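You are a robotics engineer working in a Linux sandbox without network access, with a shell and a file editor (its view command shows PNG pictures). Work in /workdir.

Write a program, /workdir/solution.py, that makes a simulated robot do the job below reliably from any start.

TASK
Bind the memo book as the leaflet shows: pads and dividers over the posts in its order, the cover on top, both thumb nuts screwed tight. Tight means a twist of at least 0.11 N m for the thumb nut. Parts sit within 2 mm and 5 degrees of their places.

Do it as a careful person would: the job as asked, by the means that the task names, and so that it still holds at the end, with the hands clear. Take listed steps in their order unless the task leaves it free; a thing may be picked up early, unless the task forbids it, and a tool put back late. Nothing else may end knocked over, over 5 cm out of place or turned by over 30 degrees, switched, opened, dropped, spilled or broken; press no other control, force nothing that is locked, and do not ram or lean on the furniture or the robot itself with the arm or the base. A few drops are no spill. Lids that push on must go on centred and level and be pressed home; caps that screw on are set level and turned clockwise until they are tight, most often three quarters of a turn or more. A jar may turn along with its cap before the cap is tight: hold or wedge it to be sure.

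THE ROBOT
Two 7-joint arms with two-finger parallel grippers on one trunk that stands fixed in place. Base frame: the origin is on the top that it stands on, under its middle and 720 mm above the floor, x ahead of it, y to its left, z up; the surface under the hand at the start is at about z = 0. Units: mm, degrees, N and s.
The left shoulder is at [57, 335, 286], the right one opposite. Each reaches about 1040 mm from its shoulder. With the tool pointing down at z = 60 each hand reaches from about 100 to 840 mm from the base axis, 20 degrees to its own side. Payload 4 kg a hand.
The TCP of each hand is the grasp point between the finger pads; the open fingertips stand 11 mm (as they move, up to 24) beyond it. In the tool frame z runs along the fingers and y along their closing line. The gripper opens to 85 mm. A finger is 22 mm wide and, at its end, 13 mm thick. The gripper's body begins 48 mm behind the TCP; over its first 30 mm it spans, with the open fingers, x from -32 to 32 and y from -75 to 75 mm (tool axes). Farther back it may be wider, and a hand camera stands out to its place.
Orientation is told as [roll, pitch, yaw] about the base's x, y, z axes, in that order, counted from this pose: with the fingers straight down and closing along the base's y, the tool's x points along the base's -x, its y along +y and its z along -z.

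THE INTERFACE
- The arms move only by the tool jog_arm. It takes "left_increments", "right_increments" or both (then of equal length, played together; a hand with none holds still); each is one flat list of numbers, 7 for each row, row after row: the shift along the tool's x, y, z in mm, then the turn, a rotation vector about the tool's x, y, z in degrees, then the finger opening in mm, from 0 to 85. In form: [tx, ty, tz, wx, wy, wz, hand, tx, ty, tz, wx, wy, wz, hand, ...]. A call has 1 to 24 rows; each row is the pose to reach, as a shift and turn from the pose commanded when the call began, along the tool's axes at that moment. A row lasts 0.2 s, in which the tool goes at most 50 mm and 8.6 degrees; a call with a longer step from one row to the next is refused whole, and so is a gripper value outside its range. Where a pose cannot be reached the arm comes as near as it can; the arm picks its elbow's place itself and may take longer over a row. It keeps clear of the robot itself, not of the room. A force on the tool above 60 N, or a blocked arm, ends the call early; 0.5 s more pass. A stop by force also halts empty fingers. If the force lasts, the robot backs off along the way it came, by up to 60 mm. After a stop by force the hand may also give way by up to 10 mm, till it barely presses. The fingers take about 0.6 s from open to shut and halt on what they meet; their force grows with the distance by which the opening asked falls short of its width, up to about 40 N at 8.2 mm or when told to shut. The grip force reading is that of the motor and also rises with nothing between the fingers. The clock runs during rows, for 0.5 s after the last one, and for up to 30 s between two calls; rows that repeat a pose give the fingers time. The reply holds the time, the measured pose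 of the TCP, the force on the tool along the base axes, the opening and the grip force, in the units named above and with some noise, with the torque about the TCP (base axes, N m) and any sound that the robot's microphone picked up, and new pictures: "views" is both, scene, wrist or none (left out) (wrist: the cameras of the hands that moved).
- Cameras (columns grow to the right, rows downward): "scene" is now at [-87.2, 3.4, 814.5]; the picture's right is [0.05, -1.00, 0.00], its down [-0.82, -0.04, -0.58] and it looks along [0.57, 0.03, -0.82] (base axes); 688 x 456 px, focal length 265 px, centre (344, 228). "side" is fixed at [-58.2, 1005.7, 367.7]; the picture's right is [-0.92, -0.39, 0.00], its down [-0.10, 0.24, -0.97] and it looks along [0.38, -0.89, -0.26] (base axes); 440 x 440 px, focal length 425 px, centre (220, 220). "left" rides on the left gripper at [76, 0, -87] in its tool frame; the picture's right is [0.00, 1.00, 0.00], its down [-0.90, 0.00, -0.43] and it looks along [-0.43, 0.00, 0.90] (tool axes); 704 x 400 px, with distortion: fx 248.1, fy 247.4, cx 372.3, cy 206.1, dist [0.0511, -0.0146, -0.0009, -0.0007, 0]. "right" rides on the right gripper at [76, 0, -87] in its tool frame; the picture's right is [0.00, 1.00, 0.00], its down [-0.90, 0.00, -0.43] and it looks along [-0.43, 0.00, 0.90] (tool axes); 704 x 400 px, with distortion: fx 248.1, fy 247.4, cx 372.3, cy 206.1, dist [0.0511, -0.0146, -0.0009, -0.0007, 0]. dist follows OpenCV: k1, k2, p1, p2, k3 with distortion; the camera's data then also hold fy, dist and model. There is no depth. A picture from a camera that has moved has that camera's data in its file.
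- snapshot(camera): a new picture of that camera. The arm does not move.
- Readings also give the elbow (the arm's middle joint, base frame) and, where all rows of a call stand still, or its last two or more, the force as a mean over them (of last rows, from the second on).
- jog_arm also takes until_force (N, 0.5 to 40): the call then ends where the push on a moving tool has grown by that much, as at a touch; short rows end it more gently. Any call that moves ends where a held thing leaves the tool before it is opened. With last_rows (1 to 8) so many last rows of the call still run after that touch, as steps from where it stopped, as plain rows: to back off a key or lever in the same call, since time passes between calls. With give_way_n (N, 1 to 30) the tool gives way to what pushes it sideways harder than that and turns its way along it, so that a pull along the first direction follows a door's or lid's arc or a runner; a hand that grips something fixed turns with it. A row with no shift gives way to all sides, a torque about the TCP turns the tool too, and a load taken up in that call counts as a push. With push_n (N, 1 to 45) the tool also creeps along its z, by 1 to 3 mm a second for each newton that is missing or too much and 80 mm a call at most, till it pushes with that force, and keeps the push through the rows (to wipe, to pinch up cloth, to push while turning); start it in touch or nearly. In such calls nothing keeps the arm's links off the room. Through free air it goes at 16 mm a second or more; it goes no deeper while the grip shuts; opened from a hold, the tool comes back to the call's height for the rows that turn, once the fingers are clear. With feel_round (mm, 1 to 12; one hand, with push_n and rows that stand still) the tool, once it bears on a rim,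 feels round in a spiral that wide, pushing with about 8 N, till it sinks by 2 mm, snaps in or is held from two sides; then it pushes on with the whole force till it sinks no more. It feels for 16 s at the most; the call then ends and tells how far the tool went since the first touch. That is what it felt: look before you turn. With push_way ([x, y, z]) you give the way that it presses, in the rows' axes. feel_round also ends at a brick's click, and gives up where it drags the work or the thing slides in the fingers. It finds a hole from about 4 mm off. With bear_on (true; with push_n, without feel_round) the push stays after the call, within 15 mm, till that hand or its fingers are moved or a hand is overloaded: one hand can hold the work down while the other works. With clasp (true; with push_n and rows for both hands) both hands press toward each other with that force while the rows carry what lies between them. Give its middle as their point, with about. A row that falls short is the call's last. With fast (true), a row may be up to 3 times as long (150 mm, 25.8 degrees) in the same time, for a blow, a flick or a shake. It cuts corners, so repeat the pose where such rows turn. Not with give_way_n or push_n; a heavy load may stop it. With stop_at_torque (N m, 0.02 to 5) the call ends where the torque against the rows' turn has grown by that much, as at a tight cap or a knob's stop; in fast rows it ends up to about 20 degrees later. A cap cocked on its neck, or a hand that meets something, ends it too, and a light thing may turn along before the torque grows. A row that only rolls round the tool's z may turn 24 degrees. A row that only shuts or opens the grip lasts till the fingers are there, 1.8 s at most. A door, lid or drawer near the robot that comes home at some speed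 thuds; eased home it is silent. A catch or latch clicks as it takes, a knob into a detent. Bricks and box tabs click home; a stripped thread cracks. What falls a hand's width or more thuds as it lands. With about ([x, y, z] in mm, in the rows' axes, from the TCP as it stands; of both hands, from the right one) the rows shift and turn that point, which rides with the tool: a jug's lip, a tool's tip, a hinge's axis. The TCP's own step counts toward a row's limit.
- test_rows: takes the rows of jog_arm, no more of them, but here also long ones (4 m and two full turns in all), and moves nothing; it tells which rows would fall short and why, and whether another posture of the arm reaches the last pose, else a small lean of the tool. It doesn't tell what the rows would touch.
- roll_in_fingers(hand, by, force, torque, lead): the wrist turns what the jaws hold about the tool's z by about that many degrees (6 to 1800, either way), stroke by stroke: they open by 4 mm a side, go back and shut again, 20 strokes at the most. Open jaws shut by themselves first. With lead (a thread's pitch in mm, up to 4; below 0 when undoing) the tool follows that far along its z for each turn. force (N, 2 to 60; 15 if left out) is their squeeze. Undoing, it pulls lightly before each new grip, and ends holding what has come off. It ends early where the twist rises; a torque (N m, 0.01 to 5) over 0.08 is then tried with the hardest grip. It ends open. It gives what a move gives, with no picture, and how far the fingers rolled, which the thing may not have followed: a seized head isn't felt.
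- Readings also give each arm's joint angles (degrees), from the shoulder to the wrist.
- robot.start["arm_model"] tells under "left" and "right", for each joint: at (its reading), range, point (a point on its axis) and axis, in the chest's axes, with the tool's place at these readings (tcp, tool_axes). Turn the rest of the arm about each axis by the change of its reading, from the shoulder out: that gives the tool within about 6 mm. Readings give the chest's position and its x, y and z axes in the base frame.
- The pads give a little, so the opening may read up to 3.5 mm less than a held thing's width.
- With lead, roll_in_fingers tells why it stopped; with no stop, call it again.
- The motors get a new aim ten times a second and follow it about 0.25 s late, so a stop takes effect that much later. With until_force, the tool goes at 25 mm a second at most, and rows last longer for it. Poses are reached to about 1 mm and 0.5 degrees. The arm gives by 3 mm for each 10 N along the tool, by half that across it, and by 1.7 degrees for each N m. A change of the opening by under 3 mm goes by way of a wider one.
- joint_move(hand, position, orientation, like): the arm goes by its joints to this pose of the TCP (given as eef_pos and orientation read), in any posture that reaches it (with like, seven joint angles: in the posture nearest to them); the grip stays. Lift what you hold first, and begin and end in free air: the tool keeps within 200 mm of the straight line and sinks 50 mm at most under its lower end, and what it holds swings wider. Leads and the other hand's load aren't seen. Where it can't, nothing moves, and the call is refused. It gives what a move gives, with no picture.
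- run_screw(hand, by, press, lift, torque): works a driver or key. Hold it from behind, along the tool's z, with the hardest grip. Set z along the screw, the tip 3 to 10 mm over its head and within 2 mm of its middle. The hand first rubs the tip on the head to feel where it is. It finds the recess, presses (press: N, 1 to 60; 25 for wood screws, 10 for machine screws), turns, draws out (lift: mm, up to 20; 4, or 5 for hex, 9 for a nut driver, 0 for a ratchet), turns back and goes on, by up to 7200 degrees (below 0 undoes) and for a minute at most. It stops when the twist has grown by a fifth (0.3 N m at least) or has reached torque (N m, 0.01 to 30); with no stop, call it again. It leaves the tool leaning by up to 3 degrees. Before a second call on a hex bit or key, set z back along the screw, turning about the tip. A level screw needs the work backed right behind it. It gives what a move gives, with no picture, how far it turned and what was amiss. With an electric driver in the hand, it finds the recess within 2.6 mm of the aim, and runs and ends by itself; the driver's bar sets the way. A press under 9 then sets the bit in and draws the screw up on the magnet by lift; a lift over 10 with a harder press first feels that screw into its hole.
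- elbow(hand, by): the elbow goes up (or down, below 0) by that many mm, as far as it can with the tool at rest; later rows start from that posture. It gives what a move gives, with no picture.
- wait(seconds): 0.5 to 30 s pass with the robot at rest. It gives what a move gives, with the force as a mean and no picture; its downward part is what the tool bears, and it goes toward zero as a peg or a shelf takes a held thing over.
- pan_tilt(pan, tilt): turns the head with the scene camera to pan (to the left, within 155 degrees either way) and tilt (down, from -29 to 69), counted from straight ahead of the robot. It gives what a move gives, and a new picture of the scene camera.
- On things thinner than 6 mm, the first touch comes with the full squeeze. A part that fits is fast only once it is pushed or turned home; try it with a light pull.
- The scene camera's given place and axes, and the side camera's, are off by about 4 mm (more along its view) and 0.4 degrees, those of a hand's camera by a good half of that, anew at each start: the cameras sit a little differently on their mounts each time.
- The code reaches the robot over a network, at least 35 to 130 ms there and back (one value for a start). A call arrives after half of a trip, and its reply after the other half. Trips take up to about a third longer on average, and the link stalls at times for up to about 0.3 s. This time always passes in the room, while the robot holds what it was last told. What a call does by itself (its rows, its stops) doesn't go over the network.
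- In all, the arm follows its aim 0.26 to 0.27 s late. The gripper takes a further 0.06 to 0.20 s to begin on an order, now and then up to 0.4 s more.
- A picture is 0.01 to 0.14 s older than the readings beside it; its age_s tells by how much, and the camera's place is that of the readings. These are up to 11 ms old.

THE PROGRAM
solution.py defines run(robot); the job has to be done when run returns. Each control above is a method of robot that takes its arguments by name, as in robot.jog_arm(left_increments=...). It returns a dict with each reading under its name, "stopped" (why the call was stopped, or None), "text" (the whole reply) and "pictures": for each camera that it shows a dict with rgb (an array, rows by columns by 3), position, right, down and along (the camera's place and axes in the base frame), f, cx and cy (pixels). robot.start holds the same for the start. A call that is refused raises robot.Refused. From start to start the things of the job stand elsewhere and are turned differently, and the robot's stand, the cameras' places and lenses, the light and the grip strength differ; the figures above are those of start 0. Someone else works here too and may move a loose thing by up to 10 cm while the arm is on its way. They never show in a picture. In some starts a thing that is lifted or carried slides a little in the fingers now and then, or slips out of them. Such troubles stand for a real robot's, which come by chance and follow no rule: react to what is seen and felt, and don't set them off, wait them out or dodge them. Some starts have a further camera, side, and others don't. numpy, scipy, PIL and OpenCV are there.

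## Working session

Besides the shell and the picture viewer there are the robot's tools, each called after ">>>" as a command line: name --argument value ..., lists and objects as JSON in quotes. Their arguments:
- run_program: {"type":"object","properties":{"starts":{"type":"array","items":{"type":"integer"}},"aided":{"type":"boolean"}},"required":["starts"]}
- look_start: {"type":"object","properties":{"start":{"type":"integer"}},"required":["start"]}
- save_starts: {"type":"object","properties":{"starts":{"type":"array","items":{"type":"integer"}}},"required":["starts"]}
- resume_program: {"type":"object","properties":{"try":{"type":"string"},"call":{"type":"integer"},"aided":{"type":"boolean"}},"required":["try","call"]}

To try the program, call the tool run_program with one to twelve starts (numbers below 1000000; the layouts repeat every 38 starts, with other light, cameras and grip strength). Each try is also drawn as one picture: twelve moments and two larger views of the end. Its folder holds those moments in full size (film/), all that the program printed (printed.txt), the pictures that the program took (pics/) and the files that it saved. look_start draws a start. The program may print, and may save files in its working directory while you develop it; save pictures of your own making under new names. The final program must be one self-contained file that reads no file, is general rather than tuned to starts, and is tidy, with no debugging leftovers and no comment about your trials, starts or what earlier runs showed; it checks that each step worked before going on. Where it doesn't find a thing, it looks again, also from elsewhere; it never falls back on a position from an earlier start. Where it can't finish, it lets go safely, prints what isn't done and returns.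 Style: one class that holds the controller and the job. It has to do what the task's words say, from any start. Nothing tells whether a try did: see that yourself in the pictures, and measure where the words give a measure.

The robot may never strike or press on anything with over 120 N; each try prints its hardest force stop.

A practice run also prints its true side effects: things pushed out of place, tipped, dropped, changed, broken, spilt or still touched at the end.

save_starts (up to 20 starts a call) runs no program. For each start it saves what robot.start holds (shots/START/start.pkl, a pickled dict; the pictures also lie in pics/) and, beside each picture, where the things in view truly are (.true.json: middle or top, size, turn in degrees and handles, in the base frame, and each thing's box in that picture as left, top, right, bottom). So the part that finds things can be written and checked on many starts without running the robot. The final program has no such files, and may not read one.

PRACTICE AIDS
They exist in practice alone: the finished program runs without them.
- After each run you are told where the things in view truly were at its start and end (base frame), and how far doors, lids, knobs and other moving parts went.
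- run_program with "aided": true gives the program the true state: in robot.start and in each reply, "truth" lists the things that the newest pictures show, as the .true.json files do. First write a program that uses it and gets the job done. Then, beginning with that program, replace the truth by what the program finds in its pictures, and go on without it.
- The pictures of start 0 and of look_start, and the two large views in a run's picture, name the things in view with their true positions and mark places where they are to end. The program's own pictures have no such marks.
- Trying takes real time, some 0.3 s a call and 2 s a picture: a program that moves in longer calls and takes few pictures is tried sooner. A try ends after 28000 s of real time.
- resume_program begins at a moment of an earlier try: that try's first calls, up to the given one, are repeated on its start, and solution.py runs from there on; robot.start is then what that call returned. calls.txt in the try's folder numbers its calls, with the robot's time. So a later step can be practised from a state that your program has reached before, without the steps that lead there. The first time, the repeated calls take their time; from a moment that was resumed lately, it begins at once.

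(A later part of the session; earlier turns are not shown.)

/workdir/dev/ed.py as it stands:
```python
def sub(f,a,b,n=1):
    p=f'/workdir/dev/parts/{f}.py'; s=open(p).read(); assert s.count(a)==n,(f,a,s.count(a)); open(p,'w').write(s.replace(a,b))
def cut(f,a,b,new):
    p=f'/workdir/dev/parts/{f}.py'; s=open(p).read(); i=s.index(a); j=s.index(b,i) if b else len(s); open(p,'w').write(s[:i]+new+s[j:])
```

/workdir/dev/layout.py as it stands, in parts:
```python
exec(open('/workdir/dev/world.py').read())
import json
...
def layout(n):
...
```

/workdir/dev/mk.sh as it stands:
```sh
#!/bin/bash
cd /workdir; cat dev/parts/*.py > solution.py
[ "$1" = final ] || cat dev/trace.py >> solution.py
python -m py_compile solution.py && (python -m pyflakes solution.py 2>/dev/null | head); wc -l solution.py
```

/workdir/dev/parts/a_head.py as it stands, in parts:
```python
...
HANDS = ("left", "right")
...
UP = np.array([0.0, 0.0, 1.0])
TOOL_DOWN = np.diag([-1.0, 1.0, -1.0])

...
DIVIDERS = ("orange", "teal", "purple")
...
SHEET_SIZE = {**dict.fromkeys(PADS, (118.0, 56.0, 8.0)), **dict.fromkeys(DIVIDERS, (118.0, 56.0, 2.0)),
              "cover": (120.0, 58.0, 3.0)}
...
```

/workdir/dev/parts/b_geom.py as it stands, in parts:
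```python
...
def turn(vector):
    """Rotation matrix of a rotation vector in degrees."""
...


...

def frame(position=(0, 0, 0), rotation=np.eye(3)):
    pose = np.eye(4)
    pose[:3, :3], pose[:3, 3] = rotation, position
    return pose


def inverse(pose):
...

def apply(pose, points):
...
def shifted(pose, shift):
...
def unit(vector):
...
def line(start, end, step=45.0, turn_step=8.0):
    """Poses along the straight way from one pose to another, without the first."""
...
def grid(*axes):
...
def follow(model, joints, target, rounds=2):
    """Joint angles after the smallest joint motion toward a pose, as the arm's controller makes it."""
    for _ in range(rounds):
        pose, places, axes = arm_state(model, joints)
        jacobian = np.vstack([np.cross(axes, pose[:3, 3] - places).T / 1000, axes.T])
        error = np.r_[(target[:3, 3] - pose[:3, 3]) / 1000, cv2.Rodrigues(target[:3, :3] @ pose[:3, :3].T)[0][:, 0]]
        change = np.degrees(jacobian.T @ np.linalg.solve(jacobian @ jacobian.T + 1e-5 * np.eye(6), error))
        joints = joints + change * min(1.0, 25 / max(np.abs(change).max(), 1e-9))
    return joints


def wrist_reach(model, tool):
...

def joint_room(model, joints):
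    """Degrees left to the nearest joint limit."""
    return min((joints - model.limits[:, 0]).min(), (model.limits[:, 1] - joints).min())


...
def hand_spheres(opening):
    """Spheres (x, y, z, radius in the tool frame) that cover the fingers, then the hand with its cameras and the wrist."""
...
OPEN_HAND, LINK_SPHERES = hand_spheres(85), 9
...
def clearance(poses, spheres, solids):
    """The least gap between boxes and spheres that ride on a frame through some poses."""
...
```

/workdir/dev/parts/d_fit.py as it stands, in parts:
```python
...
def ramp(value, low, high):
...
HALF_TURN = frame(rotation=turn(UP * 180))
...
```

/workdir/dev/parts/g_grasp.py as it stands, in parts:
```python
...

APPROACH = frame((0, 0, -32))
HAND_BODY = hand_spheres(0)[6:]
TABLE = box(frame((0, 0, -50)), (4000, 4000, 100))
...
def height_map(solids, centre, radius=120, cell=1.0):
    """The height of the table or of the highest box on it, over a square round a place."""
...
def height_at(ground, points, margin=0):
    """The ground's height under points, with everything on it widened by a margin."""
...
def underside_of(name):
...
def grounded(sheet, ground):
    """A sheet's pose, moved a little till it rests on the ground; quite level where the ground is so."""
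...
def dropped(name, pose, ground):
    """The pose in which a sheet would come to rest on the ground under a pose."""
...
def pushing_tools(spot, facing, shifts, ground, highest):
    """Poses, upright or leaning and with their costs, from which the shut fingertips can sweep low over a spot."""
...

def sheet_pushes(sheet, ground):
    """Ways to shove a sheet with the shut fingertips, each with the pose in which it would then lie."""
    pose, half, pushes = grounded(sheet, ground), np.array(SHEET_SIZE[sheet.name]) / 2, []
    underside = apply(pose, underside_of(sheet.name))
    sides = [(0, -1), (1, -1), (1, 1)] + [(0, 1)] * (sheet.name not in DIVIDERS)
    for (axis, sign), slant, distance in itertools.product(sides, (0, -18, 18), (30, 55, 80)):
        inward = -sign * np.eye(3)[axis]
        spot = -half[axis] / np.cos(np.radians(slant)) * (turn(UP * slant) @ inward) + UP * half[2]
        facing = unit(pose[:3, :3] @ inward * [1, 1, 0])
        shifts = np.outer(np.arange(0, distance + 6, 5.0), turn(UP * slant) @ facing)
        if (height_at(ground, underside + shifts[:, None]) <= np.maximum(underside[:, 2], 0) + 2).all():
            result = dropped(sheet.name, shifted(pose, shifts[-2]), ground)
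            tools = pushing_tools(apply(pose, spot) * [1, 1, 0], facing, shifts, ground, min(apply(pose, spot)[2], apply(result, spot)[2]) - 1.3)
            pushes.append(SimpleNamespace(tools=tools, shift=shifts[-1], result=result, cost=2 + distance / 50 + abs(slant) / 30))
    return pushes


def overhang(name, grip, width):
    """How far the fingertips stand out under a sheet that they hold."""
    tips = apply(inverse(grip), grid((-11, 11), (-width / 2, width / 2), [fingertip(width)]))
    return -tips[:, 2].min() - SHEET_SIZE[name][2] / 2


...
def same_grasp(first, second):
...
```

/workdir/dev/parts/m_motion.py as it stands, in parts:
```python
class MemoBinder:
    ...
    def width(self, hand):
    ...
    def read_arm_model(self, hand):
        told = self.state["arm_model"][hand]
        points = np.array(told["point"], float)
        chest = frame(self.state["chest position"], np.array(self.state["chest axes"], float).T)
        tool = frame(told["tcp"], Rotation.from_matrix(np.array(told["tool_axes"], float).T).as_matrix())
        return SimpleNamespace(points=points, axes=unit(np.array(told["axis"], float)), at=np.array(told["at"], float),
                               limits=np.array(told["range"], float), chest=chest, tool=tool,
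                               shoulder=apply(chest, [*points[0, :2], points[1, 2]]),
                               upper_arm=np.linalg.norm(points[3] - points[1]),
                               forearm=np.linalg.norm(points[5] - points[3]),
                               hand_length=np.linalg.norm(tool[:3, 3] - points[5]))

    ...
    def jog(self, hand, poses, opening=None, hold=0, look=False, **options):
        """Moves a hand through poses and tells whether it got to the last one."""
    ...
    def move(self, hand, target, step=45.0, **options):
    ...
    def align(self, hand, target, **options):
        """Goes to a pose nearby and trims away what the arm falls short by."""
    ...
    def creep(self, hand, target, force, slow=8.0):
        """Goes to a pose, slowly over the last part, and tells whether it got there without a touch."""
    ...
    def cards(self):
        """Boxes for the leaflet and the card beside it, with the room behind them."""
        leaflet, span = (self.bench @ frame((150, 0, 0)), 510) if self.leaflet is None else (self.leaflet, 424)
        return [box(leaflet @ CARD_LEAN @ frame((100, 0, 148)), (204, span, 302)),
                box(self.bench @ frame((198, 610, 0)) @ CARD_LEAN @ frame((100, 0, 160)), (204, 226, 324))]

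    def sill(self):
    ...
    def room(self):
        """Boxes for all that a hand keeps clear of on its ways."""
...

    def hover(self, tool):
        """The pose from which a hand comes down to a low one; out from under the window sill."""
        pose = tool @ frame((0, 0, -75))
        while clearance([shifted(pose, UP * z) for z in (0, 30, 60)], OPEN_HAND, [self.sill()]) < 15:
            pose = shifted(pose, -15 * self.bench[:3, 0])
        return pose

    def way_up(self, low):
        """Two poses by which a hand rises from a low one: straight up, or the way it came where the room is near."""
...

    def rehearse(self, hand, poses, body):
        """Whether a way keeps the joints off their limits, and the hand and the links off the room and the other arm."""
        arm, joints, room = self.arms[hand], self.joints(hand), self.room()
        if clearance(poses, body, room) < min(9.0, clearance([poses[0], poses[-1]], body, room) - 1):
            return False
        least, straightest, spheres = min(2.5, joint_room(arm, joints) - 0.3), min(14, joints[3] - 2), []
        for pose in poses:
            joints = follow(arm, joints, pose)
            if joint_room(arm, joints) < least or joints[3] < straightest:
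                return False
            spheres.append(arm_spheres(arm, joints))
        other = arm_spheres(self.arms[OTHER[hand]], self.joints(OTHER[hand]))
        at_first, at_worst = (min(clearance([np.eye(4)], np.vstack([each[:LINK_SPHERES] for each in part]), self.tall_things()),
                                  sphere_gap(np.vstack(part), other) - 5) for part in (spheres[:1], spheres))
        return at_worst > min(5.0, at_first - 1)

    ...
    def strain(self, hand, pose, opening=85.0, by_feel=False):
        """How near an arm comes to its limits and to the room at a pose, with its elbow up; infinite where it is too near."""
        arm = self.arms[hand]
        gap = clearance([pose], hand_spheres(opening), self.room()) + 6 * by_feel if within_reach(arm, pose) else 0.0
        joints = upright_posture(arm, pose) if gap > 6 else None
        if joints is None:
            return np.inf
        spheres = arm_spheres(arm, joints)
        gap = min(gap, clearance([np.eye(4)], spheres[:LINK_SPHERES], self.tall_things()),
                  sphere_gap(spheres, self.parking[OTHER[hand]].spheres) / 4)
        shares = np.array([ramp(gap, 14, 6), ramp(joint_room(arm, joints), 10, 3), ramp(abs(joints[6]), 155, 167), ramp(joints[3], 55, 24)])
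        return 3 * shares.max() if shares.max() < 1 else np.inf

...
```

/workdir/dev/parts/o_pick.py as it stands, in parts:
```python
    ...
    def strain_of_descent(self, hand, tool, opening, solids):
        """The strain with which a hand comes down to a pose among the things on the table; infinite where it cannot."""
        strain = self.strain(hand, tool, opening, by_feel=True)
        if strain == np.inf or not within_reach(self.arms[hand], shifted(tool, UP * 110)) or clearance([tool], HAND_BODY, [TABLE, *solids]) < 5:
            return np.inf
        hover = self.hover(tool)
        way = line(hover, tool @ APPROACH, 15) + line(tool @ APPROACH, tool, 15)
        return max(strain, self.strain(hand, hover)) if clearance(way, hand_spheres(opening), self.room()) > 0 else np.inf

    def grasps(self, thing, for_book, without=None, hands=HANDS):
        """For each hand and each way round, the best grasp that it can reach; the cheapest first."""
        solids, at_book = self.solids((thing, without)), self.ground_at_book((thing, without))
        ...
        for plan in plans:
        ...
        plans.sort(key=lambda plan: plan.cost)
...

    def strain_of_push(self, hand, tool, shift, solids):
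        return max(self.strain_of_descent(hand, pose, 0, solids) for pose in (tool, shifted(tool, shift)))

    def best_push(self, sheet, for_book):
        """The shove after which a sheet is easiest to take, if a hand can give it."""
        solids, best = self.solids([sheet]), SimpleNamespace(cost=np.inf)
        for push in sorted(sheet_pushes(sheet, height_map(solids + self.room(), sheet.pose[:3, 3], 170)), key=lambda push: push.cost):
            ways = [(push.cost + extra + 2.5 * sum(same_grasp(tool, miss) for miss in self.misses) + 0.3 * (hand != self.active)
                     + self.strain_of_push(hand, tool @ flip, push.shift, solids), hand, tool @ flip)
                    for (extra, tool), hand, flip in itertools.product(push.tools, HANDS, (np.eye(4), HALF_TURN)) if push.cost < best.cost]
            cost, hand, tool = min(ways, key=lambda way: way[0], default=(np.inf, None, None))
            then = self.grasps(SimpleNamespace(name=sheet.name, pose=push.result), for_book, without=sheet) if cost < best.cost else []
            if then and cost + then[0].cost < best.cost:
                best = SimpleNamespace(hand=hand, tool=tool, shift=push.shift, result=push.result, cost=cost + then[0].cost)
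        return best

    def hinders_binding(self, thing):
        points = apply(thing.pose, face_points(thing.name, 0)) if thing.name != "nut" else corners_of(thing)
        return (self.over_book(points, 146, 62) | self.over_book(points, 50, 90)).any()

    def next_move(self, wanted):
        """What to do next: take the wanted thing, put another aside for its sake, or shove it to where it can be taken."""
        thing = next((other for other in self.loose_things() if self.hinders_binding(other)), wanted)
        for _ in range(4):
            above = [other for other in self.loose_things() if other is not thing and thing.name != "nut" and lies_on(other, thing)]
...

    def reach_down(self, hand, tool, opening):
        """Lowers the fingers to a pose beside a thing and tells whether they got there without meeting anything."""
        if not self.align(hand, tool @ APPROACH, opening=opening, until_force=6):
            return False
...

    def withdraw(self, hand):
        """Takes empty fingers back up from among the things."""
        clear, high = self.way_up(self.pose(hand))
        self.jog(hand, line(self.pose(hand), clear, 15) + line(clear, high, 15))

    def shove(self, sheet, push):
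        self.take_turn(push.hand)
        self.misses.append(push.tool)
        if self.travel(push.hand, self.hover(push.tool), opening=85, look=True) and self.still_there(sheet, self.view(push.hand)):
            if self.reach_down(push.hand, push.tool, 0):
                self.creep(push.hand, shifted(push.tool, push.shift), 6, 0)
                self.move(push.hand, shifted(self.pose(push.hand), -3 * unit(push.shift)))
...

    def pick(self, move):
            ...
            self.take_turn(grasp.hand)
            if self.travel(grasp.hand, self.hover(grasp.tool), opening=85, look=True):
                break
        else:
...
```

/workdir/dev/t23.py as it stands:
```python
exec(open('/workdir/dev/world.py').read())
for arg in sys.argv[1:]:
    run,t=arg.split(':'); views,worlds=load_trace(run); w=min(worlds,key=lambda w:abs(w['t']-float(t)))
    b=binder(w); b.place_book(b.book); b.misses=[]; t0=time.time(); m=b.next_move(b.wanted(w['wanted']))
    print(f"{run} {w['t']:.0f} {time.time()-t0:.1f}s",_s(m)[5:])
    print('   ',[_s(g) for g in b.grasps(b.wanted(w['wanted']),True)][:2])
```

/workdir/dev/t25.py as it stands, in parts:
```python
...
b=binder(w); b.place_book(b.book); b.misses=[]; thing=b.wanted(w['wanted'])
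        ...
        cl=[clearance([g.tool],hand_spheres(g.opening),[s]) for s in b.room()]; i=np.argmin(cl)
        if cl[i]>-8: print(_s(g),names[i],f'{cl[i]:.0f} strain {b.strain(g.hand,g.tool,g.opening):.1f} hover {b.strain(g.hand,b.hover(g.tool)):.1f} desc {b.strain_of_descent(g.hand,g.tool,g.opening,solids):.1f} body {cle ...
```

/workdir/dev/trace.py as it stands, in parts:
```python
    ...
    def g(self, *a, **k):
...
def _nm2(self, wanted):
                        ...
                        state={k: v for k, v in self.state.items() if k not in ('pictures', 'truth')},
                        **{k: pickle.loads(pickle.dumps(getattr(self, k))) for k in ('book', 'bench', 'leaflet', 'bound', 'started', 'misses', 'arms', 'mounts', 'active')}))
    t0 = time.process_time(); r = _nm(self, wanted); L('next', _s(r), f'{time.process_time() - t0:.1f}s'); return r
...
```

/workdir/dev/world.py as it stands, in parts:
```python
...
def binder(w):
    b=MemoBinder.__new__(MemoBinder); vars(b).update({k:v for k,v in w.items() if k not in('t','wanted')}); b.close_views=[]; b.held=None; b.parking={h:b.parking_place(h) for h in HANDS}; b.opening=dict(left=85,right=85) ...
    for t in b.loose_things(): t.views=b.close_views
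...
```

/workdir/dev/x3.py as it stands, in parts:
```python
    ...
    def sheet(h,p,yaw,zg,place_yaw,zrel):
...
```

```bash
cd /workdir && pkill -f layout.py; export OMP_NUM_THREADS=1 OPENBLAS_NUM_THREADS=1; python -m cProfile -s cumtime dev/layout.py 19 -v 2>&1 | cut -c1-190 | head -48
```

```text
    pink(619.0,181.0,7.5 y6 t3.5) s0.90 book=True ['l3.8', 'l4.4', 'r5.5', 'r5.8'] grasp[l<584.3,177.4,26.8 y-174 t3> c3.8 u-36 p-0 r0 o63 b4.7]]
    orange(368.7,205.5,19.0 y-96 t0.0) s0.90 book=True ['l0.2', 'l0.3', 'r4.8', 'r8.4'] grasp[l<368.7,205.5,35.0 y-96 t0> c0.2 u0 p-0 r0 o69 b2.9]]
    yellow(402.0,-183.0,12.7 y175 t18.1) s0.90 book=True ['r1.4', 'l2.8', 'l3.6', 'r8.0'] grasp[r<404.9,-189.3,31.1 y177 t21> c1.4 u-3 p-10 r0 o69 b5.3]]
    teal(316.8,-439.5,19.0 y-88 t0.0) s0.90 book=True ['r0.5', 'r0.6', 'l4.1', 'l5.6'] grasp[r<317.6,-443.5,33.8 y92 t3> c0.5 u4 p0 r2 o69 b2.9]]
    green(237.0,155.0,15.7 y166 t23.8) s0.90 book=True ['l1.6', 'l1.9', 'r1.9', 'r2.3'] grasp[l<238.4,146.5,33.8 y168 t26> c1.6 u-3 p-10 r0 o69 b4.9]]
    purple(142.8,-445.5,19.0 y-88 t0.0) s0.90 book=True ['r6.4', 'r8.5'] grasp[r<143.2,-457.6,33.0 y92 t30> c6.4 u12 p-30 r0 o69 b11.1]]
    blue(382.0,-279.0,4.0 y-154 t0.0) s0.90 book=True ['r0.1', 'l2.2', 'r2.3', 'l2.7'] grasp[r<382.0,-279.0,21.2 y-154 t0> c0.1 u0 p0 r0 o69 b4.7]]
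    cover(590.0,257.0,11.9 y175 t17.4) s0.90 book=True ['l2.3', 'l4.2'] grasp[l<599.9,259.9,28.1 y176 t15> c2.3 u-9 p10 r-4 o71 b2.9]]
    nut(164.0,-100.0,8.0 y0 t0.0) s0.90 book=True ['l0.0', 'l0.1', 'r5.0', 'r5.1'] grasp[l<164.0,-100.0,28.6 y-165 t0> c0.0 u0 p0 r0 o41 b11.0]]
    nut(224.0,-224.0,8.0 y0 t0.0) s0.90 book=True ['l0.0', 'l0.1', 'r6.2', 'r7.2'] grasp[l<224.0,-224.0,28.6 y-165 t0> c0.0 u0 p0 r0 o41 b11.0]]
19 [ 290. -120.]  ['purple c6.4'] 87s
         21711050 function calls (21693174 primitive calls) in 93.338 seconds

   Ordered by: cumulative time

   ncalls  tottime  percall  cumtime  percall filename:lineno(function)
     4562    0.136    0.000   67.752    0.015 sol:1616(strain_of_descent)
     6859    0.313    0.000   60.486    0.009 sol:1331(strain)
     5807    0.513    0.000   43.348    0.007 sol:167(upright_posture)
     5807    3.925    0.001   35.370    0.006 sol:148(follow)
    58070   10.258    0.000   22.337    0.000 sol:137(arm_state)
    18935    0.185    0.000   13.595    0.001 sol:218(clearance)
    90614    0.257    0.000   12.926    0.000 {built-in method builtins.min}
   214033    1.147    0.000   12.666    0.000 sol:221(<genexpr>)
   196345    5.370    0.000   10.518    0.000 sol:128(box_distance)
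   751448    8.208    0.000    8.208    0.000 {method 'reduce' of 'numpy.ufunc' objects}
      220    2.421    0.011    7.835    0.036 sol:907(height_map)
   445703    1.478    0.000    7.789    0.000 sol:46(turn)
    57406    2.325    0.000    7.538    0.000 numeric.py:1556(cross)
   492159    7.170    0.000    7.170    0.000 {Rodrigues}
   632743    2.562    0.000    6.755    0.000 sol:55(frame)
      718    0.170    0.000    6.466    0.009 sol:981(weigh_grasps)
     2422    0.404    0.000    6.233    0.003 sol:973(finger_room)
     2872    0.023    0.000    6.079    0.002 sol:983(<genexpr>)
    14087    1.707    0.000    5.110    0.000 sol:51(turn_vector)
   280284    2.536    0.000    4.912    0.000 _linalg.py:2623(norm)
   699207    3.521    0.000    4.804    0.000 _twodim_base_impl.py:176(eye)
   172218    1.366    0.000    4.692    0.000 numeric.py:1482(moveaxis)
     9949    0.205    0.000    4.664    0.000 sol:78(pose_gap)
     5807    0.228    0.000    4.248    0.001 sol:207(arm_spheres)
   253527    0.364    0.000    4.168    0.000 {method 'max' of 'numpy.ndarray' objects}
      733    0.015    0.000    3.961    0.005 sol:1602(strain_at_book)
     2422    0.010    0.000    3.928    0.002 einsumfunc.py:1057(einsum)
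     2422    3.918    0.002    3.918    0.002 {built-in method numpy._core._multiarray_umath.c_einsum}
   253527    0.185    0.000    3.804    0.000 _methods.py:41(_amax)
       72    0.016    0.000    3.423    0.048 __init__.py:1(<module>)
     4138    0.394    0.000    3.398    0.001 sol:111(line)
   215878    0.263    0.000    3.164    0.000 {method 'min' of 'numpy.ndarray' objects}
```

```bash
cd /workdir && python - <<'E'
s=open('dev/layout.py').read()
s=s.replace("ORDER=[","""_up=upright_posture; _cache={}
def upright_posture(model,target):
    k=(model.shoulder[1]>0,*np.round(target[:3,3]/14).astype(int),*np.round(target[:3,[0,2]].ravel()*10).astype(int))
    if k not in _cache: _cache[k]=_up(model,target)
    return _cache[k]
ORDER=[""",1)
open('dev/layout.py','w').write(s)
E
export OMP_NUM_THREADS=1 OPENBLAS_NUM_THREADS=1; (python dev/layout.py 5 8 13 14 15 16 17 18 24 25 26 > /tmp/l1.txt 2>&1 &); timeout 570 python dev/layout.py 27 28 29 30 33 34 35 36 37 > /tmp/l2.txt 2>&1; cat /tmp/l1.txt /tmp/l2.txt; python dev/t25.py 017_start81:581.6 left
```

```text
5 [290.  30.]  ['aside blue c0.3', '**STUCK cover(666.0,325.0,5.4 y-134 t3.7)'] 52s
8 [ 290. -120.] ['pink~3'] ['pink c6.7', 'green c6.0', 'push cover c2.8'] 75s
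13 [ 290. -420.]  ['aside blue c0.2', 'push green c6.4'] 108s
14 [ 290. -320.]  ['aside blue c1.8'] 100s
15 [290.  30.]  ['aside cover c1.5', 'aside blue c0.3'] 33s
16 [290. -70.]  [] 31s
17 no book
18 no book
24 [290. -20.] ['teal~18', 'purple~18', 'blue~12'] ['aside blue c3.1', 'push purple c6.4'] 79s
25 no book
26 [ 290. -220.]  ['aside blue c1.3'] 55s
27 [ 290. -120.]  ['aside cover c1.2', 'push purple c7.5'] 119s
28 [290. -20.]  [] 34s
29 [290. 180.] ['teal~18', 'purple~18', 'yellow~10', 'blue~18'] ['aside green c0.0', 'aside blue c0.1'] 36s
30 [290. -20.]  ['aside green c3.2', 'push blue c5.4', 'aside blue c0.3', 'push cover c4.2'] 118s
33 [ 290. -120.] ['green~3'] ['cover c8.9'] 44s
34 [290. 180.]  ['aside green c2.1', 'aside blue c0.1'] 41s
35 [290. -20.]  ['aside green c1.0'] 38s
36 [ 290. -120.]  ['aside cover c1.1', 'aside blue c1.0'] 55s
37 [290. 180.] ['teal~18', 'purple~18', 'yellow~16', 'blue~18'] ['aside blue c0.2'] 58s
cover(666.1,325.1,5.9 y-135 t4.5) s0.92 ['rest(471.0,299.8,3.0 y1 t0.0) s0.00', 'rest(383.8,-295.7,3.0 y-2 t0.0) s0.00', 'nut board(399.8,30.8,4.0 y90 t0.0) s0.00'] (481.7,7.6,0.0 y-2 t0.0)
1578
grasp[l<674.2,332.0,23.0 y45 t17> c2.5 u-10 p-20 r-0 o71 b5.6] sill 1 strain inf hover 0.0 desc inf body 42
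grasp[l<636.5,293.8,24.5 y45 t4> c2.7 u44 p-0 r-0 o71 b3.0] leaf -0 strain inf hover 0.0 desc inf body 49
grasp[l<648.4,305.9,25.2 y45 t8> c2.7 u27 p-10 r-0 o65 b5.0] leaf -7 strain inf hover 0.0 desc inf body 51
grasp[l<639.3,296.7,24.5 y45 t4> c3.0 u40 p-0 r-0 o71 b2.8] sill -3 strain inf hover 0.0 desc inf body 50
grasp[l<679.6,338.3,21.6 y45 t17> c3.1 u-18 p-20 r-2 o71 b5.5] sill 0 strain inf hover 0.0 desc inf body 40
grasp[l<637.7,294.9,26.3 y-135 t17> c3.8 u42 p20 r0 o71 b5.9] leaf -4 strain inf hover inf desc inf body 43
grasp[l<687.8,347.1,21.0 y45 t17> c4.2 u-30 p-20 r-3 o71 b4.9] sill -4 strain inf hover 0.0 desc inf body 41
grasp[l<679.7,338.5,22.2 y45 t27> c4.3 u-18 p-30 r-2 o71 b5.7] leaf -4 strain inf hover 0.0 desc inf body 37
grasp[l<671.4,329.2,23.0 y45 t17> c4.8 u-6 p-20 r-0 o71 b5.8] leaf -1 strain inf hover 0.0 desc inf body 43
grasp[l<648.5,305.8,27.0 y-136 t27> c5.3 u27 p30 r0 o71 b5.0] leaf -6 strain inf hover inf desc inf body 41
grasp[l<687.9,347.0,21.8 y45 t27> c5.4 u-30 p-30 r-3 o71 b5.0] leaf 5 strain inf hover 0.0 desc inf body 37
```

```bash
cd /workdir && python - <<'E'
exec(open('/workdir/dev/ed.py').read())
cut('m_motion','    def hover(self','    def rehearse','''    def way_up(self, low, opening, direction=None):
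        """A near and a high pose by which a hand comes to a low one or leaves it, and the least gap to the room on that way.

        The way runs along the fingers or in the given direction where it can, and else away from the window sill and the cards.
        """
        slants = unit(grid((0, -0.35), (0, 0.3, -0.3), [1])) @ self.bench[:3, :3].T
        ways = []
        for direction in (-low[:3, 2] if direction is None else direction, *slants[np.abs(slants @ low[:3, 1]) < 0.4]):
            near, high = shifted(low, 32 * direction), shifted(low, 74 * direction)
            while clearance([shifted(high, UP * z) for z in (0, 30, 60)], OPEN_HAND, [self.sill()]) < 15:
                high = shifted(high, -15 * self.bench[:3, 0])
            gap = clearance(line(low, near, 11) + line(near, high, 15), hand_spheres(opening), self.room())
            ways.append(SimpleNamespace(near=near, high=high, gap=gap))
            if gap > 10:
                break
        return max(ways, key=lambda way: way.gap)

''')
sub('m_motion','else (self.leaflet, 424)','else (self.leaflet, 420)')
sub('g_grasp','APPROACH = frame((0, 0, -32))\n','')
cut('o_pick','        hover = self.hover(tool)','    def grasps','''        way = self.way_up(tool, opening)
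        return max(strain, 3 * ramp(way.gap, 8, 0), self.strain(hand, way.high)) if way.gap > 0 else np.inf

''')
sub('o_pick','self.align(hand, tool @ APPROACH, opening','self.align(hand, self.way_up(tool, opening).near, opening')
cut('o_pick','        clear, high = self.way_up(self.pose(hand))\n        self.jog','    def shove','''        way = self.way_up(self.pose(hand), self.opening[hand])
        self.jog(hand, line(self.pose(hand), way.near, 15) + line(way.near, way.high, 15))

''')
sub('o_pick','self.hover(push.tool)','self.way_up(push.tool, 0).high')
sub('o_pick','self.hover(grasp.tool)','self.way_up(grasp.tool, grasp.opening).high',2)
sub('o_pick','''            clear, high = self.way_up(self.pose(hand))
            if self.creep(hand, clear, 15, 0):
                self.move(hand, high, 15, hold=1, look=True)''','''            way = self.way_up(self.pose(hand), self.width(hand), UP)
            if self.creep(hand, way.near, 15, 0):
                self.move(hand, way.high, 15, hold=1, look=True)''')
cut('g_grasp','def sheet_pushes','def overhang','''def slide(name, pose, step, ground, count):
    """The poses through which a sheet slides over the ground, step by step, till it meets an edge."""
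    poses = [pose]
    while len(poses) <= count:
        underside = apply(poses[-1], underside_of(name)) + step
        if (height_at(ground, underside) > np.maximum(underside[:, 2], 0) + 2).any():
            break
        poses.append(dropped(name, shifted(poses[-1], step), ground))
    return poses


def sheet_pushes(sheet, ground):
    """Ways to shove a sheet with the shut fingertips, each with the pose in which it would then lie."""
    pose, half, pushes = grounded(sheet, ground), np.array(SHEET_SIZE[sheet.name]) / 2, []
    sides = [(0, -1), (1, -1), (1, 1)] + [(0, 1)] * (sheet.name not in DIVIDERS)
    for (axis, sign), slant in itertools.product(sides, (0, -18, 18)):
        inward = -sign * np.eye(3)[axis]
        spot = -half[axis] / np.cos(np.radians(slant)) * (turn(UP * slant) @ inward) + UP * half[2]
        facing = unit(pose[:3, :3] @ inward * [1, 1, 0])
        step = 5 * turn(UP * slant) @ facing
        poses = slide(sheet.name, pose, step, ground, 17)
        for count in range(6, len(poses) - 1, 5):
            shifts, highest = np.outer(range(count + 2), step), min(apply(each, spot)[2] for each in poses[:count + 1]) - 1.3
            pushes.append(SimpleNamespace(tools=pushing_tools(apply(pose, spot) * [1, 1, 0], facing, shifts, ground, highest),
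                                          shift=shifts[-1], result=poses[count], cost=2 + count / 10 + abs(slant) / 30))
    return pushes


''')
s=open('dev/t25.py').read().replace("b.hover(g.tool)","b.way_up(g.tool,g.opening).high").replace(":.1f} desc",":.1f} way {b.way_up(g.tool,g.opening).gap:.0f} desc"); open('dev/t25.py','w').write(s)
E
grep -n "APPROACH\|hover" dev/parts/*.py; export OMP_NUM_THREADS=1 OPENBLAS_NUM_THREADS=1; python dev/t25.py 017_start81:581.6 left;  python dev/t23.py 017_start81:581.6 017_start81:603.3 017_start81:608 017_start81:618.1 017_start79:838.7 015_start127:362.7
```

```text
cover(666.1,325.1,5.9 y-135 t4.5) s0.92 ['rest(471.0,299.8,3.0 y1 t0.0) s0.00', 'rest(383.8,-295.7,3.0 y-2 t0.0) s0.00', 'nut board(399.8,30.8,4.0 y90 t0.0) s0.00'] (481.7,7.6,0.0 y-2 t0.0)
1578
grasp[l<645.6,303.1,25.2 y45 t8> c2.1 u31 p-10 r-0 o71 b5.2] leaf -6 strain inf hover 0.0 way -0 desc inf body 50
grasp[l<674.2,332.0,23.0 y45 t17> c2.5 u-10 p-20 r-0 o71 b5.6] sill 1 strain inf hover 0.0 way -8 desc inf body 42
grasp[l<636.5,293.8,24.5 y45 t4> c2.7 u44 p-0 r-0 o71 b3.0] sill 0 strain inf hover 0.0 way -2 desc inf body 49
grasp[l<648.4,305.9,25.2 y45 t8> c2.7 u27 p-10 r-0 o65 b5.0] leaf -5 strain inf hover 0.0 way 0 desc inf body 51
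grasp[l<639.3,296.7,24.5 y45 t4> c3.0 u40 p-0 r-0 o71 b2.8] sill -3 strain inf hover 0.0 way -5 desc inf body 50
grasp[l<637.3,294.6,25.2 y45 t8> c3.1 u43 p-10 r-0 o71 b5.8] leaf -7 strain inf hover 0.0 way -0 desc inf body 46
grasp[l<679.6,338.3,21.6 y45 t17> c3.1 u-18 p-20 r-2 o71 b5.5] sill 0 strain inf hover 0.0 way -10 desc inf body 40
grasp[l<637.7,294.9,26.3 y-135 t17> c3.8 u42 p20 r0 o71 b5.9] sill -3 strain inf hover 1.6 way -2 desc inf body 43
grasp[l<645.8,303.1,26.9 y-136 t27> c3.8 u31 p30 r0 o71 b5.4] leaf -7 strain inf hover 0.0 way -4 desc inf body 40
grasp[l<687.8,347.1,21.0 y45 t17> c4.2 u-30 p-20 r-3 o71 b4.9] sill -4 strain inf hover 0.0 way -17 desc inf body 41
grasp[l<679.7,338.5,22.2 y45 t27> c4.3 u-18 p-30 r-2 o71 b5.7] leaf -2 strain inf hover 0.0 way -2 desc inf body 37
grasp[l<671.4,329.2,23.0 y45 t17> c4.8 u-6 p-20 r-0 o71 b5.8] leaf 1 strain inf hover 0.0 way -5 desc inf body 43
grasp[l<648.5,305.8,27.0 y-136 t27> c5.3 u27 p30 r0 o71 b5.0] leaf -4 strain inf hover 0.0 way -2 desc inf body 41
grasp[l<687.9,347.0,21.8 y45 t27> c5.4 u-30 p-30 r-3 o71 b5.0] leaf 7 strain 2.5 hover 0.0 way -2 desc inf body 37
017_start81 582 2.8s cover(666.1,325.1,5.9 y-135 t4.5) s0.92 book=True ['l7.1', 'l7.8'] grasp[l<645.0,303.5,26.5 y45 t7> c7.1 u31 p-10 r-3 o71 b2.6]]
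    ['grasp[l<645.0,303.5,26.5 y45 t7> c7.1 u31 p-10 r-3 o71 b2.6]', 'grasp[l<639.6,298.0,27.6 y-135 t17> c7.8 u39 p20 r3 o71 b2.9]']
017_start81 603 2.8s cover(666.0,325.4,6.0 y-135 t4.4) s0.94 book=True ['l7.3', 'l10.0'] grasp[l<647.9,306.4,26.2 y45 t7> c7.3 u27 p-10 r-2 o65 b2.8]]
    ['grasp[l<647.9,306.4,26.2 y45 t7> c7.3 u27 p-10 r-2 o65 b2.8]', 'grasp[l<636.8,295.4,27.7 y-135 t17> c10.0 u43 p20 r3 o71 b3.1]']
017_start81 608 2.7s cover(665.9,325.2,6.0 y-135 t4.3) s0.94 book=True ['l9.9', 'l10.3'] grasp[l<673.0,333.3,22.2 y46 t17> c9.9 u-10 p-20 r-5 o71 b3.6]]
    ['grasp[l<673.0,333.3,22.2 y46 t17> c9.9 u-10 p-20 r-5 o71 b3.6]', 'grasp[l<636.7,295.1,27.5 y-135 t17> c10.3 u43 p20 r2 o71 b3.3]']
017_start81 618 2.8s cover(666.0,325.3,5.8 y-135 t4.2) s0.93 book=True ['l6.6', 'l7.5'] grasp[l<644.9,303.5,26.4 y45 t7> c6.6 u31 p-10 r-2 o71 b2.7]]
    ['grasp[l<644.9,303.5,26.4 y45 t7> c6.6 u31 p-10 r-2 o71 b2.7]', 'grasp[l<639.5,298.0,27.6 y-135 t17> c7.5 u39 p20 r2 o71 b3.1]']
017_start79 839 17.3s cover(623.8,-29.1,4.0 y74 t4.9) s0.95 book=True ['r7.9', 'l8.3', 'l9.0', 'r9.0'] grasp[r<624.2,-33.7,24.1 y74 t12> c7.9 u-5 p10 r0 o71 b2.8]]
    ['grasp[r<624.2,-33.7,24.1 y74 t12> c7.9 u-5 p10 r0 o71 b2.8]', 'grasp[l<624.2,-33.7,24.1 y74 t12> c8.3 u-5 p10 r0 o71 b2.8]']
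015_start127 363 58.9s green(84.0,-111.5,4.1 y82 t0.5) s0.86 book=False [] push[l<127.6,-117.8,30.9 y172 t0> c6.4 by[-35.   5.   0.] to(54.3,-107.1,4.0 y82 t0.0)]]
    ['grasp[r<86.9,-91.5,27.7 y-98 t10> c9.4 u20 p-10 r0 o69 b1.6]', 'grasp[l<81.6,-115.5,24.5 y81 t11> c11.1 u-4 p10 r-5 o69 b2.2]']
```

```bash
cd /workdir && top -bn1 | head -10 | tail -5; awk '$1>395 && $1<450' runs/017_start45/log.txt | cut -c1-260; echo; awk '$1>370 && $1<560' runs/017_start82/log.txt | cut -c1-200 | grep -v "take_in\|fit "
```

```text
  PID USER      PR  NI    VIRT    RES    SHR S  %CPU  %MEM     TIME+ COMMAND
    1 root      10 -10   66820  12480   9816 S   0.0   0.3   0:13.21 process_a+
    2 root      20   0       0      0      0 S   0.0   0.0   0:00.00 kthreadd
    3 root      20   0       0      0      0 S   0.0   0.0   0:00.00 pool_work+
 402.8   =take_in 2items [312.9 227.2   3.4] 160 -> None green(313.4,227.0,4.1 y-179 t0.5)s0.95 err[ 0.4 -0.   0.1]y0t0
 402.8   next move[green(313.4,227.0,4.1 y-179 t0.5) s0.95 book=True ['r0.4', 'r0.8', 'l1.1', 'l1.1'] grasp[r<313.4,227.0,21.2 y1 t0> c0.4 u0 p0 r0 o69 b4.7]] 0.6s
 402.8   pick move[green(313.4,227.0,4.1 y-179 t0.5) s0.95 book=True ['r0.4', 'r0.8', 'l1.1', 'l1.1'] grasp[r<313.4,227.0,21.2 y1 t0> c0.4 u0 p0 r0 o69 b4.7]]
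 408.1     fit green(313.5,226.8,4.5 y-179 t0.9) s0.92  err[ 0.5 -0.2  0.5]y0t1
 408.1    =still_there green(313.4,226.9,4.2 y-179 t0.5) s0.95 view -> True  err[ 0.4 -0.1  0.2]y0t0
 417.0    =creep right <313.4,226.9,21.2 y1 t0> 3.5 10 -> False <312.1,226.4,24.4 y1 t0> F[-0.2 -0.6  0.2] w69.2
 417.0    =reach_down right <313.4,226.9,21.2 y1 t0> 69.0 -> False <312.1,226.4,24.4 y1 t0> F[-0.2 -0.6  0.2] w69.2
 418.0    =set_opening right 69.0 -> True <312.0,226.5,24.4 y1 t0> F[ 0.6 -1.1  0.4] w69.2
 419.8   =pick -> False 
 419.8   next move[green(313.4,226.9,4.2 y-179 t0.5) s0.95 book=True ['r0.6', 'r1.0', 'l1.1', 'l1.1'] grasp[r<325.4,227.2,21.2 y1 t0> c0.6 u-12 p0 r0 o69 b4.7]] 0.5s
 423.4   =take_in 2items [313.4 226.9   4.2] 160 -> None green(301.2,290.1,4.0 y176 t0.7)s0.87 err[0.2 0.1 0. ]y-0t1
 423.4   next move[green(301.2,290.1,4.0 y176 t0.7) s0.87 book=True ['r1.2', 'l1.3', 'r1.6'] grasp[r<297.3,290.4,21.2 y-4 t0> c1.2 u4 p0 r0 o69 b4.7]] 1.7s
 423.4   pick move[green(301.2,290.1,4.0 y176 t0.7) s0.87 book=True ['r1.2', 'l1.3', 'r1.6'] grasp[r<297.3,290.4,21.2 y-4 t0> c1.2 u4 p0 r0 o69 b4.7]]
 427.0     fit green(301.7,290.1,4.3 y176 t0.6) s0.91  err[0.7 0.1 0.3]y-0t1
 427.0    =still_there green(301.4,290.0,4.1 y176 t0.5) s0.87 view -> True  err[0.4 0.  0.1]y-0t1
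 436.0    =creep right <297.4,290.3,21.2 y-4 t0> 3.5 10 -> True <296.5,289.7,22.0 y-4 t0> F[ 0.2 -0.5 -0.4] w69.3
 437.0    =reach_down right <297.4,290.3,21.2 y-4 t0> 69.0 -> True <297.4,290.5,20.7 y-4 t0> F[0.3 0.  0. ] w69.3
 438.9    =set_opening right 47.0 -> True <297.4,290.7,20.9 y-4 t0> F[ 0.2 -0.8  0. ] w56.0
 440.6    =creep right <297.4,290.7,40.9 y-4 t0> 15 0 -> True <298.5,290.6,40.4 y-4 t0> F[0.2 0.6 0.1] w56.0
 442.2    =still_held -> True grip[-3.2  0.  16.7] p0.3 r-0.1 fit0.89 err[-0.5 -0.2  0.1]y-0t1
 442.2   =pick -> True 
 442.2   thread

 371.5    =creep right <289.7,177.4,46.5 y91 t0> 4.5 4 -> True <289.0,177.0,46.3 y91 t0> F[-0.5 -1.3 -0.1] w56.2
 371.5    =slide_down 30.4 -> True bottom 30.2
 372.7    =set_opening right 67.2 -> True <289.0,177.0,46.3 y91 t0> F[ 0.3 -0.3  0.8] w68.1
 374.1    lies_bound right teal
 375.3     =measure_posts view -> None (290.0,181.0,8.0 y-90 t0.0)
 375.3    =lies_bound -> True 
 375.3   =thread -> True 
 375.3  bring green thread
 375.3   next move[green(169.3,362.8,3.4 y-90 t1.2) s0.96 book=True ['l11.4', 'l11.6'] grasp[l<170.2,401.9,23.3 y91 t30> c11.4 u-39 p30 r2 o69 b5.9]] 1.4s
 384.8   next move[green(168.8,363.3,3.7 y-90 t0.4) s0.96 book=False [] push[r<130.6,353.4,28.9 y180 t35> c6.4 by[60. -0.  0.] to(223.8,363.1,4.0 y-90 t0.0)]] 51.1s
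 384.8   shove green(168.8,363.3,3.7 y-90 t0.4) s0.96 push[r<130.6,353.4,28.9 y180 t35> c6.4 by[60. -0.  0.] to(223.8,363.1,4.0 y-90 t0.0)]
 422.6    =still_there green(168.8,363.4,3.6 y-90 t0.4) s0.96 view -> True  err[-0.2  0.4 -0.4]y-0t0
 430.2    =creep right <130.6,353.4,28.9 y180 t35> 3.5 10 -> True <131.8,353.3,30.8 y180 t35> F[-0.1 -0.3 -0.3] w0.2
 431.2    =reach_down right <130.6,353.4,28.9 y180 t35> 0 -> False <131.8,353.2,30.8 y180 t35> F[0.4 0.3 0.3] w0.2
 433.0   next move[green(168.8,363.4,3.6 y-90 t0.4) s0.96 book=True ['l11.4', 'l11.6'] grasp[l<169.7,402.5,23.3 y-89 t30> c11.4 u-39 p-30 r-2 o69 b5.9]] 1.3s
 442.8   next move[green(169.0,363.5,4.6 y-90 t0.2) s0.96 book=False [] push[r<130.9,353.4,28.9 y-180 t35> c8.9 by[60.  0.  0.] to(224.0,363.7,4.0 y-90 t0.0)]] 63.8s
 442.8   shove green(169.0,363.5,4.6 y-90 t0.2) s0.96 push[r<130.9,353.4,28.9 y-180 t35> c8.9 by[60.  0.  0.] to(224.0,363.7,4.0 y-90 t0.0)]
 481.1    =still_there green(168.9,363.2,4.1 y-90 t0.4) s0.96 view -> True  err[-0.1  0.2  0.1]y0t0
 488.8    =creep right <130.9,353.4,28.9 y-180 t35> 3.5 10 -> True <131.4,354.2,32.2 y-180 t36> F[ 0.1 -0.4  0.6] w0.0
 489.5    =reach_down right <130.9,353.4,28.9 y-180 t35> 0 -> False <131.5,354.3,32.5 y-180 t36> F[ 0.6 -0.5 -0.9] w0.0
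 491.3   next move[green(168.9,363.2,4.1 y-90 t0.4) s0.96 book=True ['l11.4', 'l11.6'] grasp[l<169.6,402.4,23.3 y-89 t30> c11.4 u-39 p-30 r-2 o69 b5.9]] 1.4s
 501.3   next move[green(168.7,363.5,4.4 y-90 t0.2) s0.96 book=False [] push[l<130.5,373.6,28.9 y-0 t35> c8.9 by[60. -0.  0.] to(223.7,363.5,4.0 y-90 t0.0)]] 58.6s
 501.3   shove green(168.7,363.5,4.4 y-90 t0.2) s0.96 push[l<130.5,373.6,28.9 y-0 t35> c8.9 by[60. -0.  0.] to(223.7,363.5,4.0 y-90 t0.0)]
 538.0    =still_there green(169.1,363.6,4.8 y-90 t0.4) s0.96 view -> True  err[0.1 0.6 0.8]y0t0
 546.5    =creep left <130.5,373.6,28.9 y-0 t35> 3.5 10 -> True <129.6,375.5,30.6 y-0 t35> F[-0.1 -0.7 -0.6] w0.0
 547.4    =reach_down left <130.5,373.6,28.9 y-0 t35> 0 -> True <131.3,373.4,28.1 y0 t35> F[0.5 0.5 0.6] w0.0
 551.1    =creep left <190.5,373.6,28.9 y-0 t35> 6 0 -> True <191.0,372.8,28.4 y-0 t35> F[-0.1 -0.4 -0.3] w0.0
 553.6   next move[green(223.7,363.5,4.0 y-90 t0.0) s0.96 book=True ['r1.8', 'r3.4', 'l8.7', 'l8.7'] grasp[r<223.7,356.5,21.0 y-90 t10> c1.8 u7 p10 r0 o69 b8.1]] 3.1s
```

```bash
cd /workdir && python - <<'E'
exec(open('/workdir/dev/ed.py').read())
cut('o_pick','    def reach_down','    def withdraw','''    def reach_down(self, hand, tool, opening, short=1.5):
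        """Lowers the fingers to a pose beside a thing and tells whether they got there without meeting anything."""
        if not self.align(hand, self.way_up(tool, opening).near, opening=opening, until_force=6):
            return False
        if self.creep(hand, tool, 3.5, 10):
            self.move(hand, tool, hold=1)
        return (inverse(tool) @ self.pose(hand))[2, 3] > -short

''')
sub('o_pick','''self.reach_down(push.hand, push.tool, 0):
                self.creep(push.hand, shifted(push.tool, push.shift), 6, 0)''','''self.reach_down(push.hand, push.tool, 0, short=4):
                self.creep(push.hand, shifted(self.pose(push.hand), push.shift), 6, 0)''')
sub('b_geom','''        joints = joints + change * min(1.0, 25 / max(np.abs(change).max(), 1e-9))
''','''        joints = joints + change * min(1.0, 25 / max(np.abs(change).max(), 1e-9))
        if np.abs(change).max() < 1:
            break
''')
sub('b_geom','''def frame(position=(0, 0, 0), rotation=np.eye(3)):
    pose = np.eye(4)
''','''def frame(position=(0, 0, 0), rotation=np.eye(3)):
    pose = STILL.copy()
''')
sub('a_head','''TOOL_DOWN =''','''STILL = np.eye(4)
TOOL_DOWN =''')
cut('o_pick','    def best_push','    def hinders','''    def best_push(self, sheet, for_book):
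        """The shove after which a sheet is easiest to take, if a hand can give it."""
        solids, best, options = self.solids([sheet]), SimpleNamespace(cost=np.inf), []
        for push in sheet_pushes(sheet, height_map(solids + self.room(), sheet.pose[:3, 3], 170)):
            option = SimpleNamespace(cost=np.inf)
            for (extra, tool), hand, flip in itertools.product(push.tools, HANDS, (STILL, HALF_TURN)):
                cost = push.cost + extra + 2.5 * sum(same_grasp(tool, miss) for miss in self.misses) + 0.3 * (hand != self.active)
                if cost < option.cost:
                    cost += max(self.strain_of_descent(hand, pose @ flip, 0, solids) for pose in (tool, shifted(tool, push.shift)))
                if cost < option.cost:
                    option = SimpleNamespace(hand=hand, tool=tool @ flip, shift=push.shift, result=push.result, cost=cost)
            options.append(option)
        for option in sorted(options, key=lambda option: option.cost):
            if option.cost + 1 >= best.cost:
                break
            then = self.grasps(SimpleNamespace(name=sheet.name, pose=option.result), for_book, without=sheet)
            option.cost += then[0].cost if then else np.inf
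            best = min(best, option, key=lambda each: each.cost)
        return best

''')
cut('o_pick','    def strain_of_push','    def best_push','')
E
sed -i 's/np\.eye(4)/STILL/g' dev/parts/[b-p]_*.py; grep -n "STILL" dev/parts/*.py | cut -c1-170; export OMP_NUM_THREADS=1 OPENBLAS_NUM_THREADS=1; python dev/t23.py 017_start81:581.6 017_start82:384.8 015_start127:362.7; dev/mk.sh
```

```text
dev/parts/a_head.py:18:STILL = np.eye(4)
dev/parts/b_geom.py:14:    pose = STILL.copy()
dev/parts/m_motion.py:59:                               tool=self.stated_camera(picture), mount=STILL, opening=None)
dev/parts/m_motion.py:185:        at_first, at_worst = (min(clearance([STILL], np.vstack([each[:LINK_SPHERES] for each in part]), self.tall_things()),
dev/parts/m_motion.py:247:        gap = min(gap, clearance([STILL], spheres[:LINK_SPHERES], self.tall_things()),
dev/parts/o_pick.py:48:        for hand, flip in itertools.product(hands, (STILL, HALF_TURN)):
dev/parts/o_pick.py:70:            for (extra, tool), hand, flip in itertools.product(push.tools, HANDS, (STILL, HALF_TURN)):
dev/parts/o_pick.py:239:                 for plan, hand, flip in itertools.product(plans.values(), HANDS, (STILL, HALF_TURN))]
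017_start81 582 4.0s cover(666.1,325.1,5.9 y-135 t4.5) s0.92 book=True ['l7.1', 'l7.8'] grasp[l<645.0,303.5,26.5 y45 t7> c7.1 u31 p-10 r-3 o71 b2.6]]
    ['grasp[l<645.0,303.5,26.5 y45 t7> c7.1 u31 p-10 r-3 o71 b2.6]', 'grasp[l<639.6,298.0,27.6 y-135 t17> c7.8 u39 p20 r3 o71 b2.9]']
017_start82 385 82.1s green(168.8,363.3,3.7 y-90 t0.4) s0.96 book=False [] push[r<130.6,353.4,28.9 y180 t35> c6.4 by[60. -0.  0.] to(223.8,363.1,4.0 y-90 t0.0)]]
    ['grasp[l<169.8,402.5,23.3 y90 t30> c11.0 u-39 p30 r2 o69 b5.9]', 'grasp[l<169.8,402.5,23.3 y-90 t30> c11.2 u-39 p-30 r-2 o69 b5.9]']
015_start127 363 34.3s green(84.0,-111.5,4.1 y82 t0.5) s0.86 book=False [] push[l<127.6,-117.8,30.9 y172 t0> c6.4 by[-35.   5.   0.] to(54.3,-107.1,4.0 y82 t0.0)]]
    ['grasp[r<86.9,-91.5,27.7 y-98 t10> c9.4 u20 p-10 r0 o69 b1.6]', 'grasp[l<81.6,-115.5,24.5 y81 t11> c11.1 u-4 p10 r-5 o69 b2.2]']
2181 solution.py
```

```bash
cd /workdir && python - <<'E'
exec(open('/workdir/dev/ed.py').read())
sub('b_geom','''def joint_room(''','''def rough_posture(model, target):
    """The upright posture at a pose, or that of one close to it which has been worked out before."""
    cell = (*np.round(target[:3, 3] / 10), *np.round(target[:3, ::2].ravel() * 12))
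    if cell not in model.postures:
        model.postures[cell] = upright_posture(model, target)
    return model.postures[cell]


def joint_room(''')
sub('m_motion','joints = upright_posture(arm, pose) if gap > 6','joints = rough_posture(arm, pose) if gap > 6')
sub('m_motion','chest=chest, tool=tool,','chest=chest, tool=tool, postures={},')
s=open('dev/world.py').read().replace("b.close_views=[];","b.close_views=[]; [setattr(a,'postures',{}) for a in b.arms.values()];"); open('dev/world.py','w').write(s)
s=open('dev/layout.py').read(); i=s.index('_up=upright'); j=s.index('ORDER=['); open('dev/layout.py','w').write(s[:i]+s[j:])
s=open('dev/trace.py').read().replace("'misses', 'arms', 'mounts', 'active')}))","'misses', 'mounts', 'active')}, arms={h: SimpleNamespace(**{**vars(a), 'postures': {}}) for h, a in self.arms.items()}))"); open('dev/trace.py','w').write(s)
E
export OMP_NUM_THREADS=1 OPENBLAS_NUM_THREADS=1; python dev/t23.py 017_start81:581.6 017_start82:384.8; dev/mk.sh
```

```text
017_start81 582 2.7s cover(666.1,325.1,5.9 y-135 t4.5) s0.92 book=True ['l7.1', 'l7.8'] grasp[l<645.0,303.5,26.5 y45 t7> c7.1 u31 p-10 r-3 o71 b2.6]]
    ['grasp[l<645.0,303.5,26.5 y45 t7> c7.1 u31 p-10 r-3 o71 b2.6]', 'grasp[l<639.6,298.0,27.6 y-135 t17> c7.8 u39 p20 r3 o71 b2.9]']
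017_start82 385 47.1s green(168.8,363.3,3.7 y-90 t0.4) s0.96 book=False [] push[r<130.6,353.4,28.9 y180 t35> c6.4 by[60. -0.  0.] to(223.8,363.1,4.0 y-90 t0.0)]]
    ['grasp[l<169.1,417.6,21.8 y90 t30> c11.4 u-54 p30 r-0 o69 b9.2]', 'grasp[l<169.1,417.6,21.8 y-90 t30> c11.6 u-54 p-30 r0 o69 b9.2]']
2189 solution.py
```

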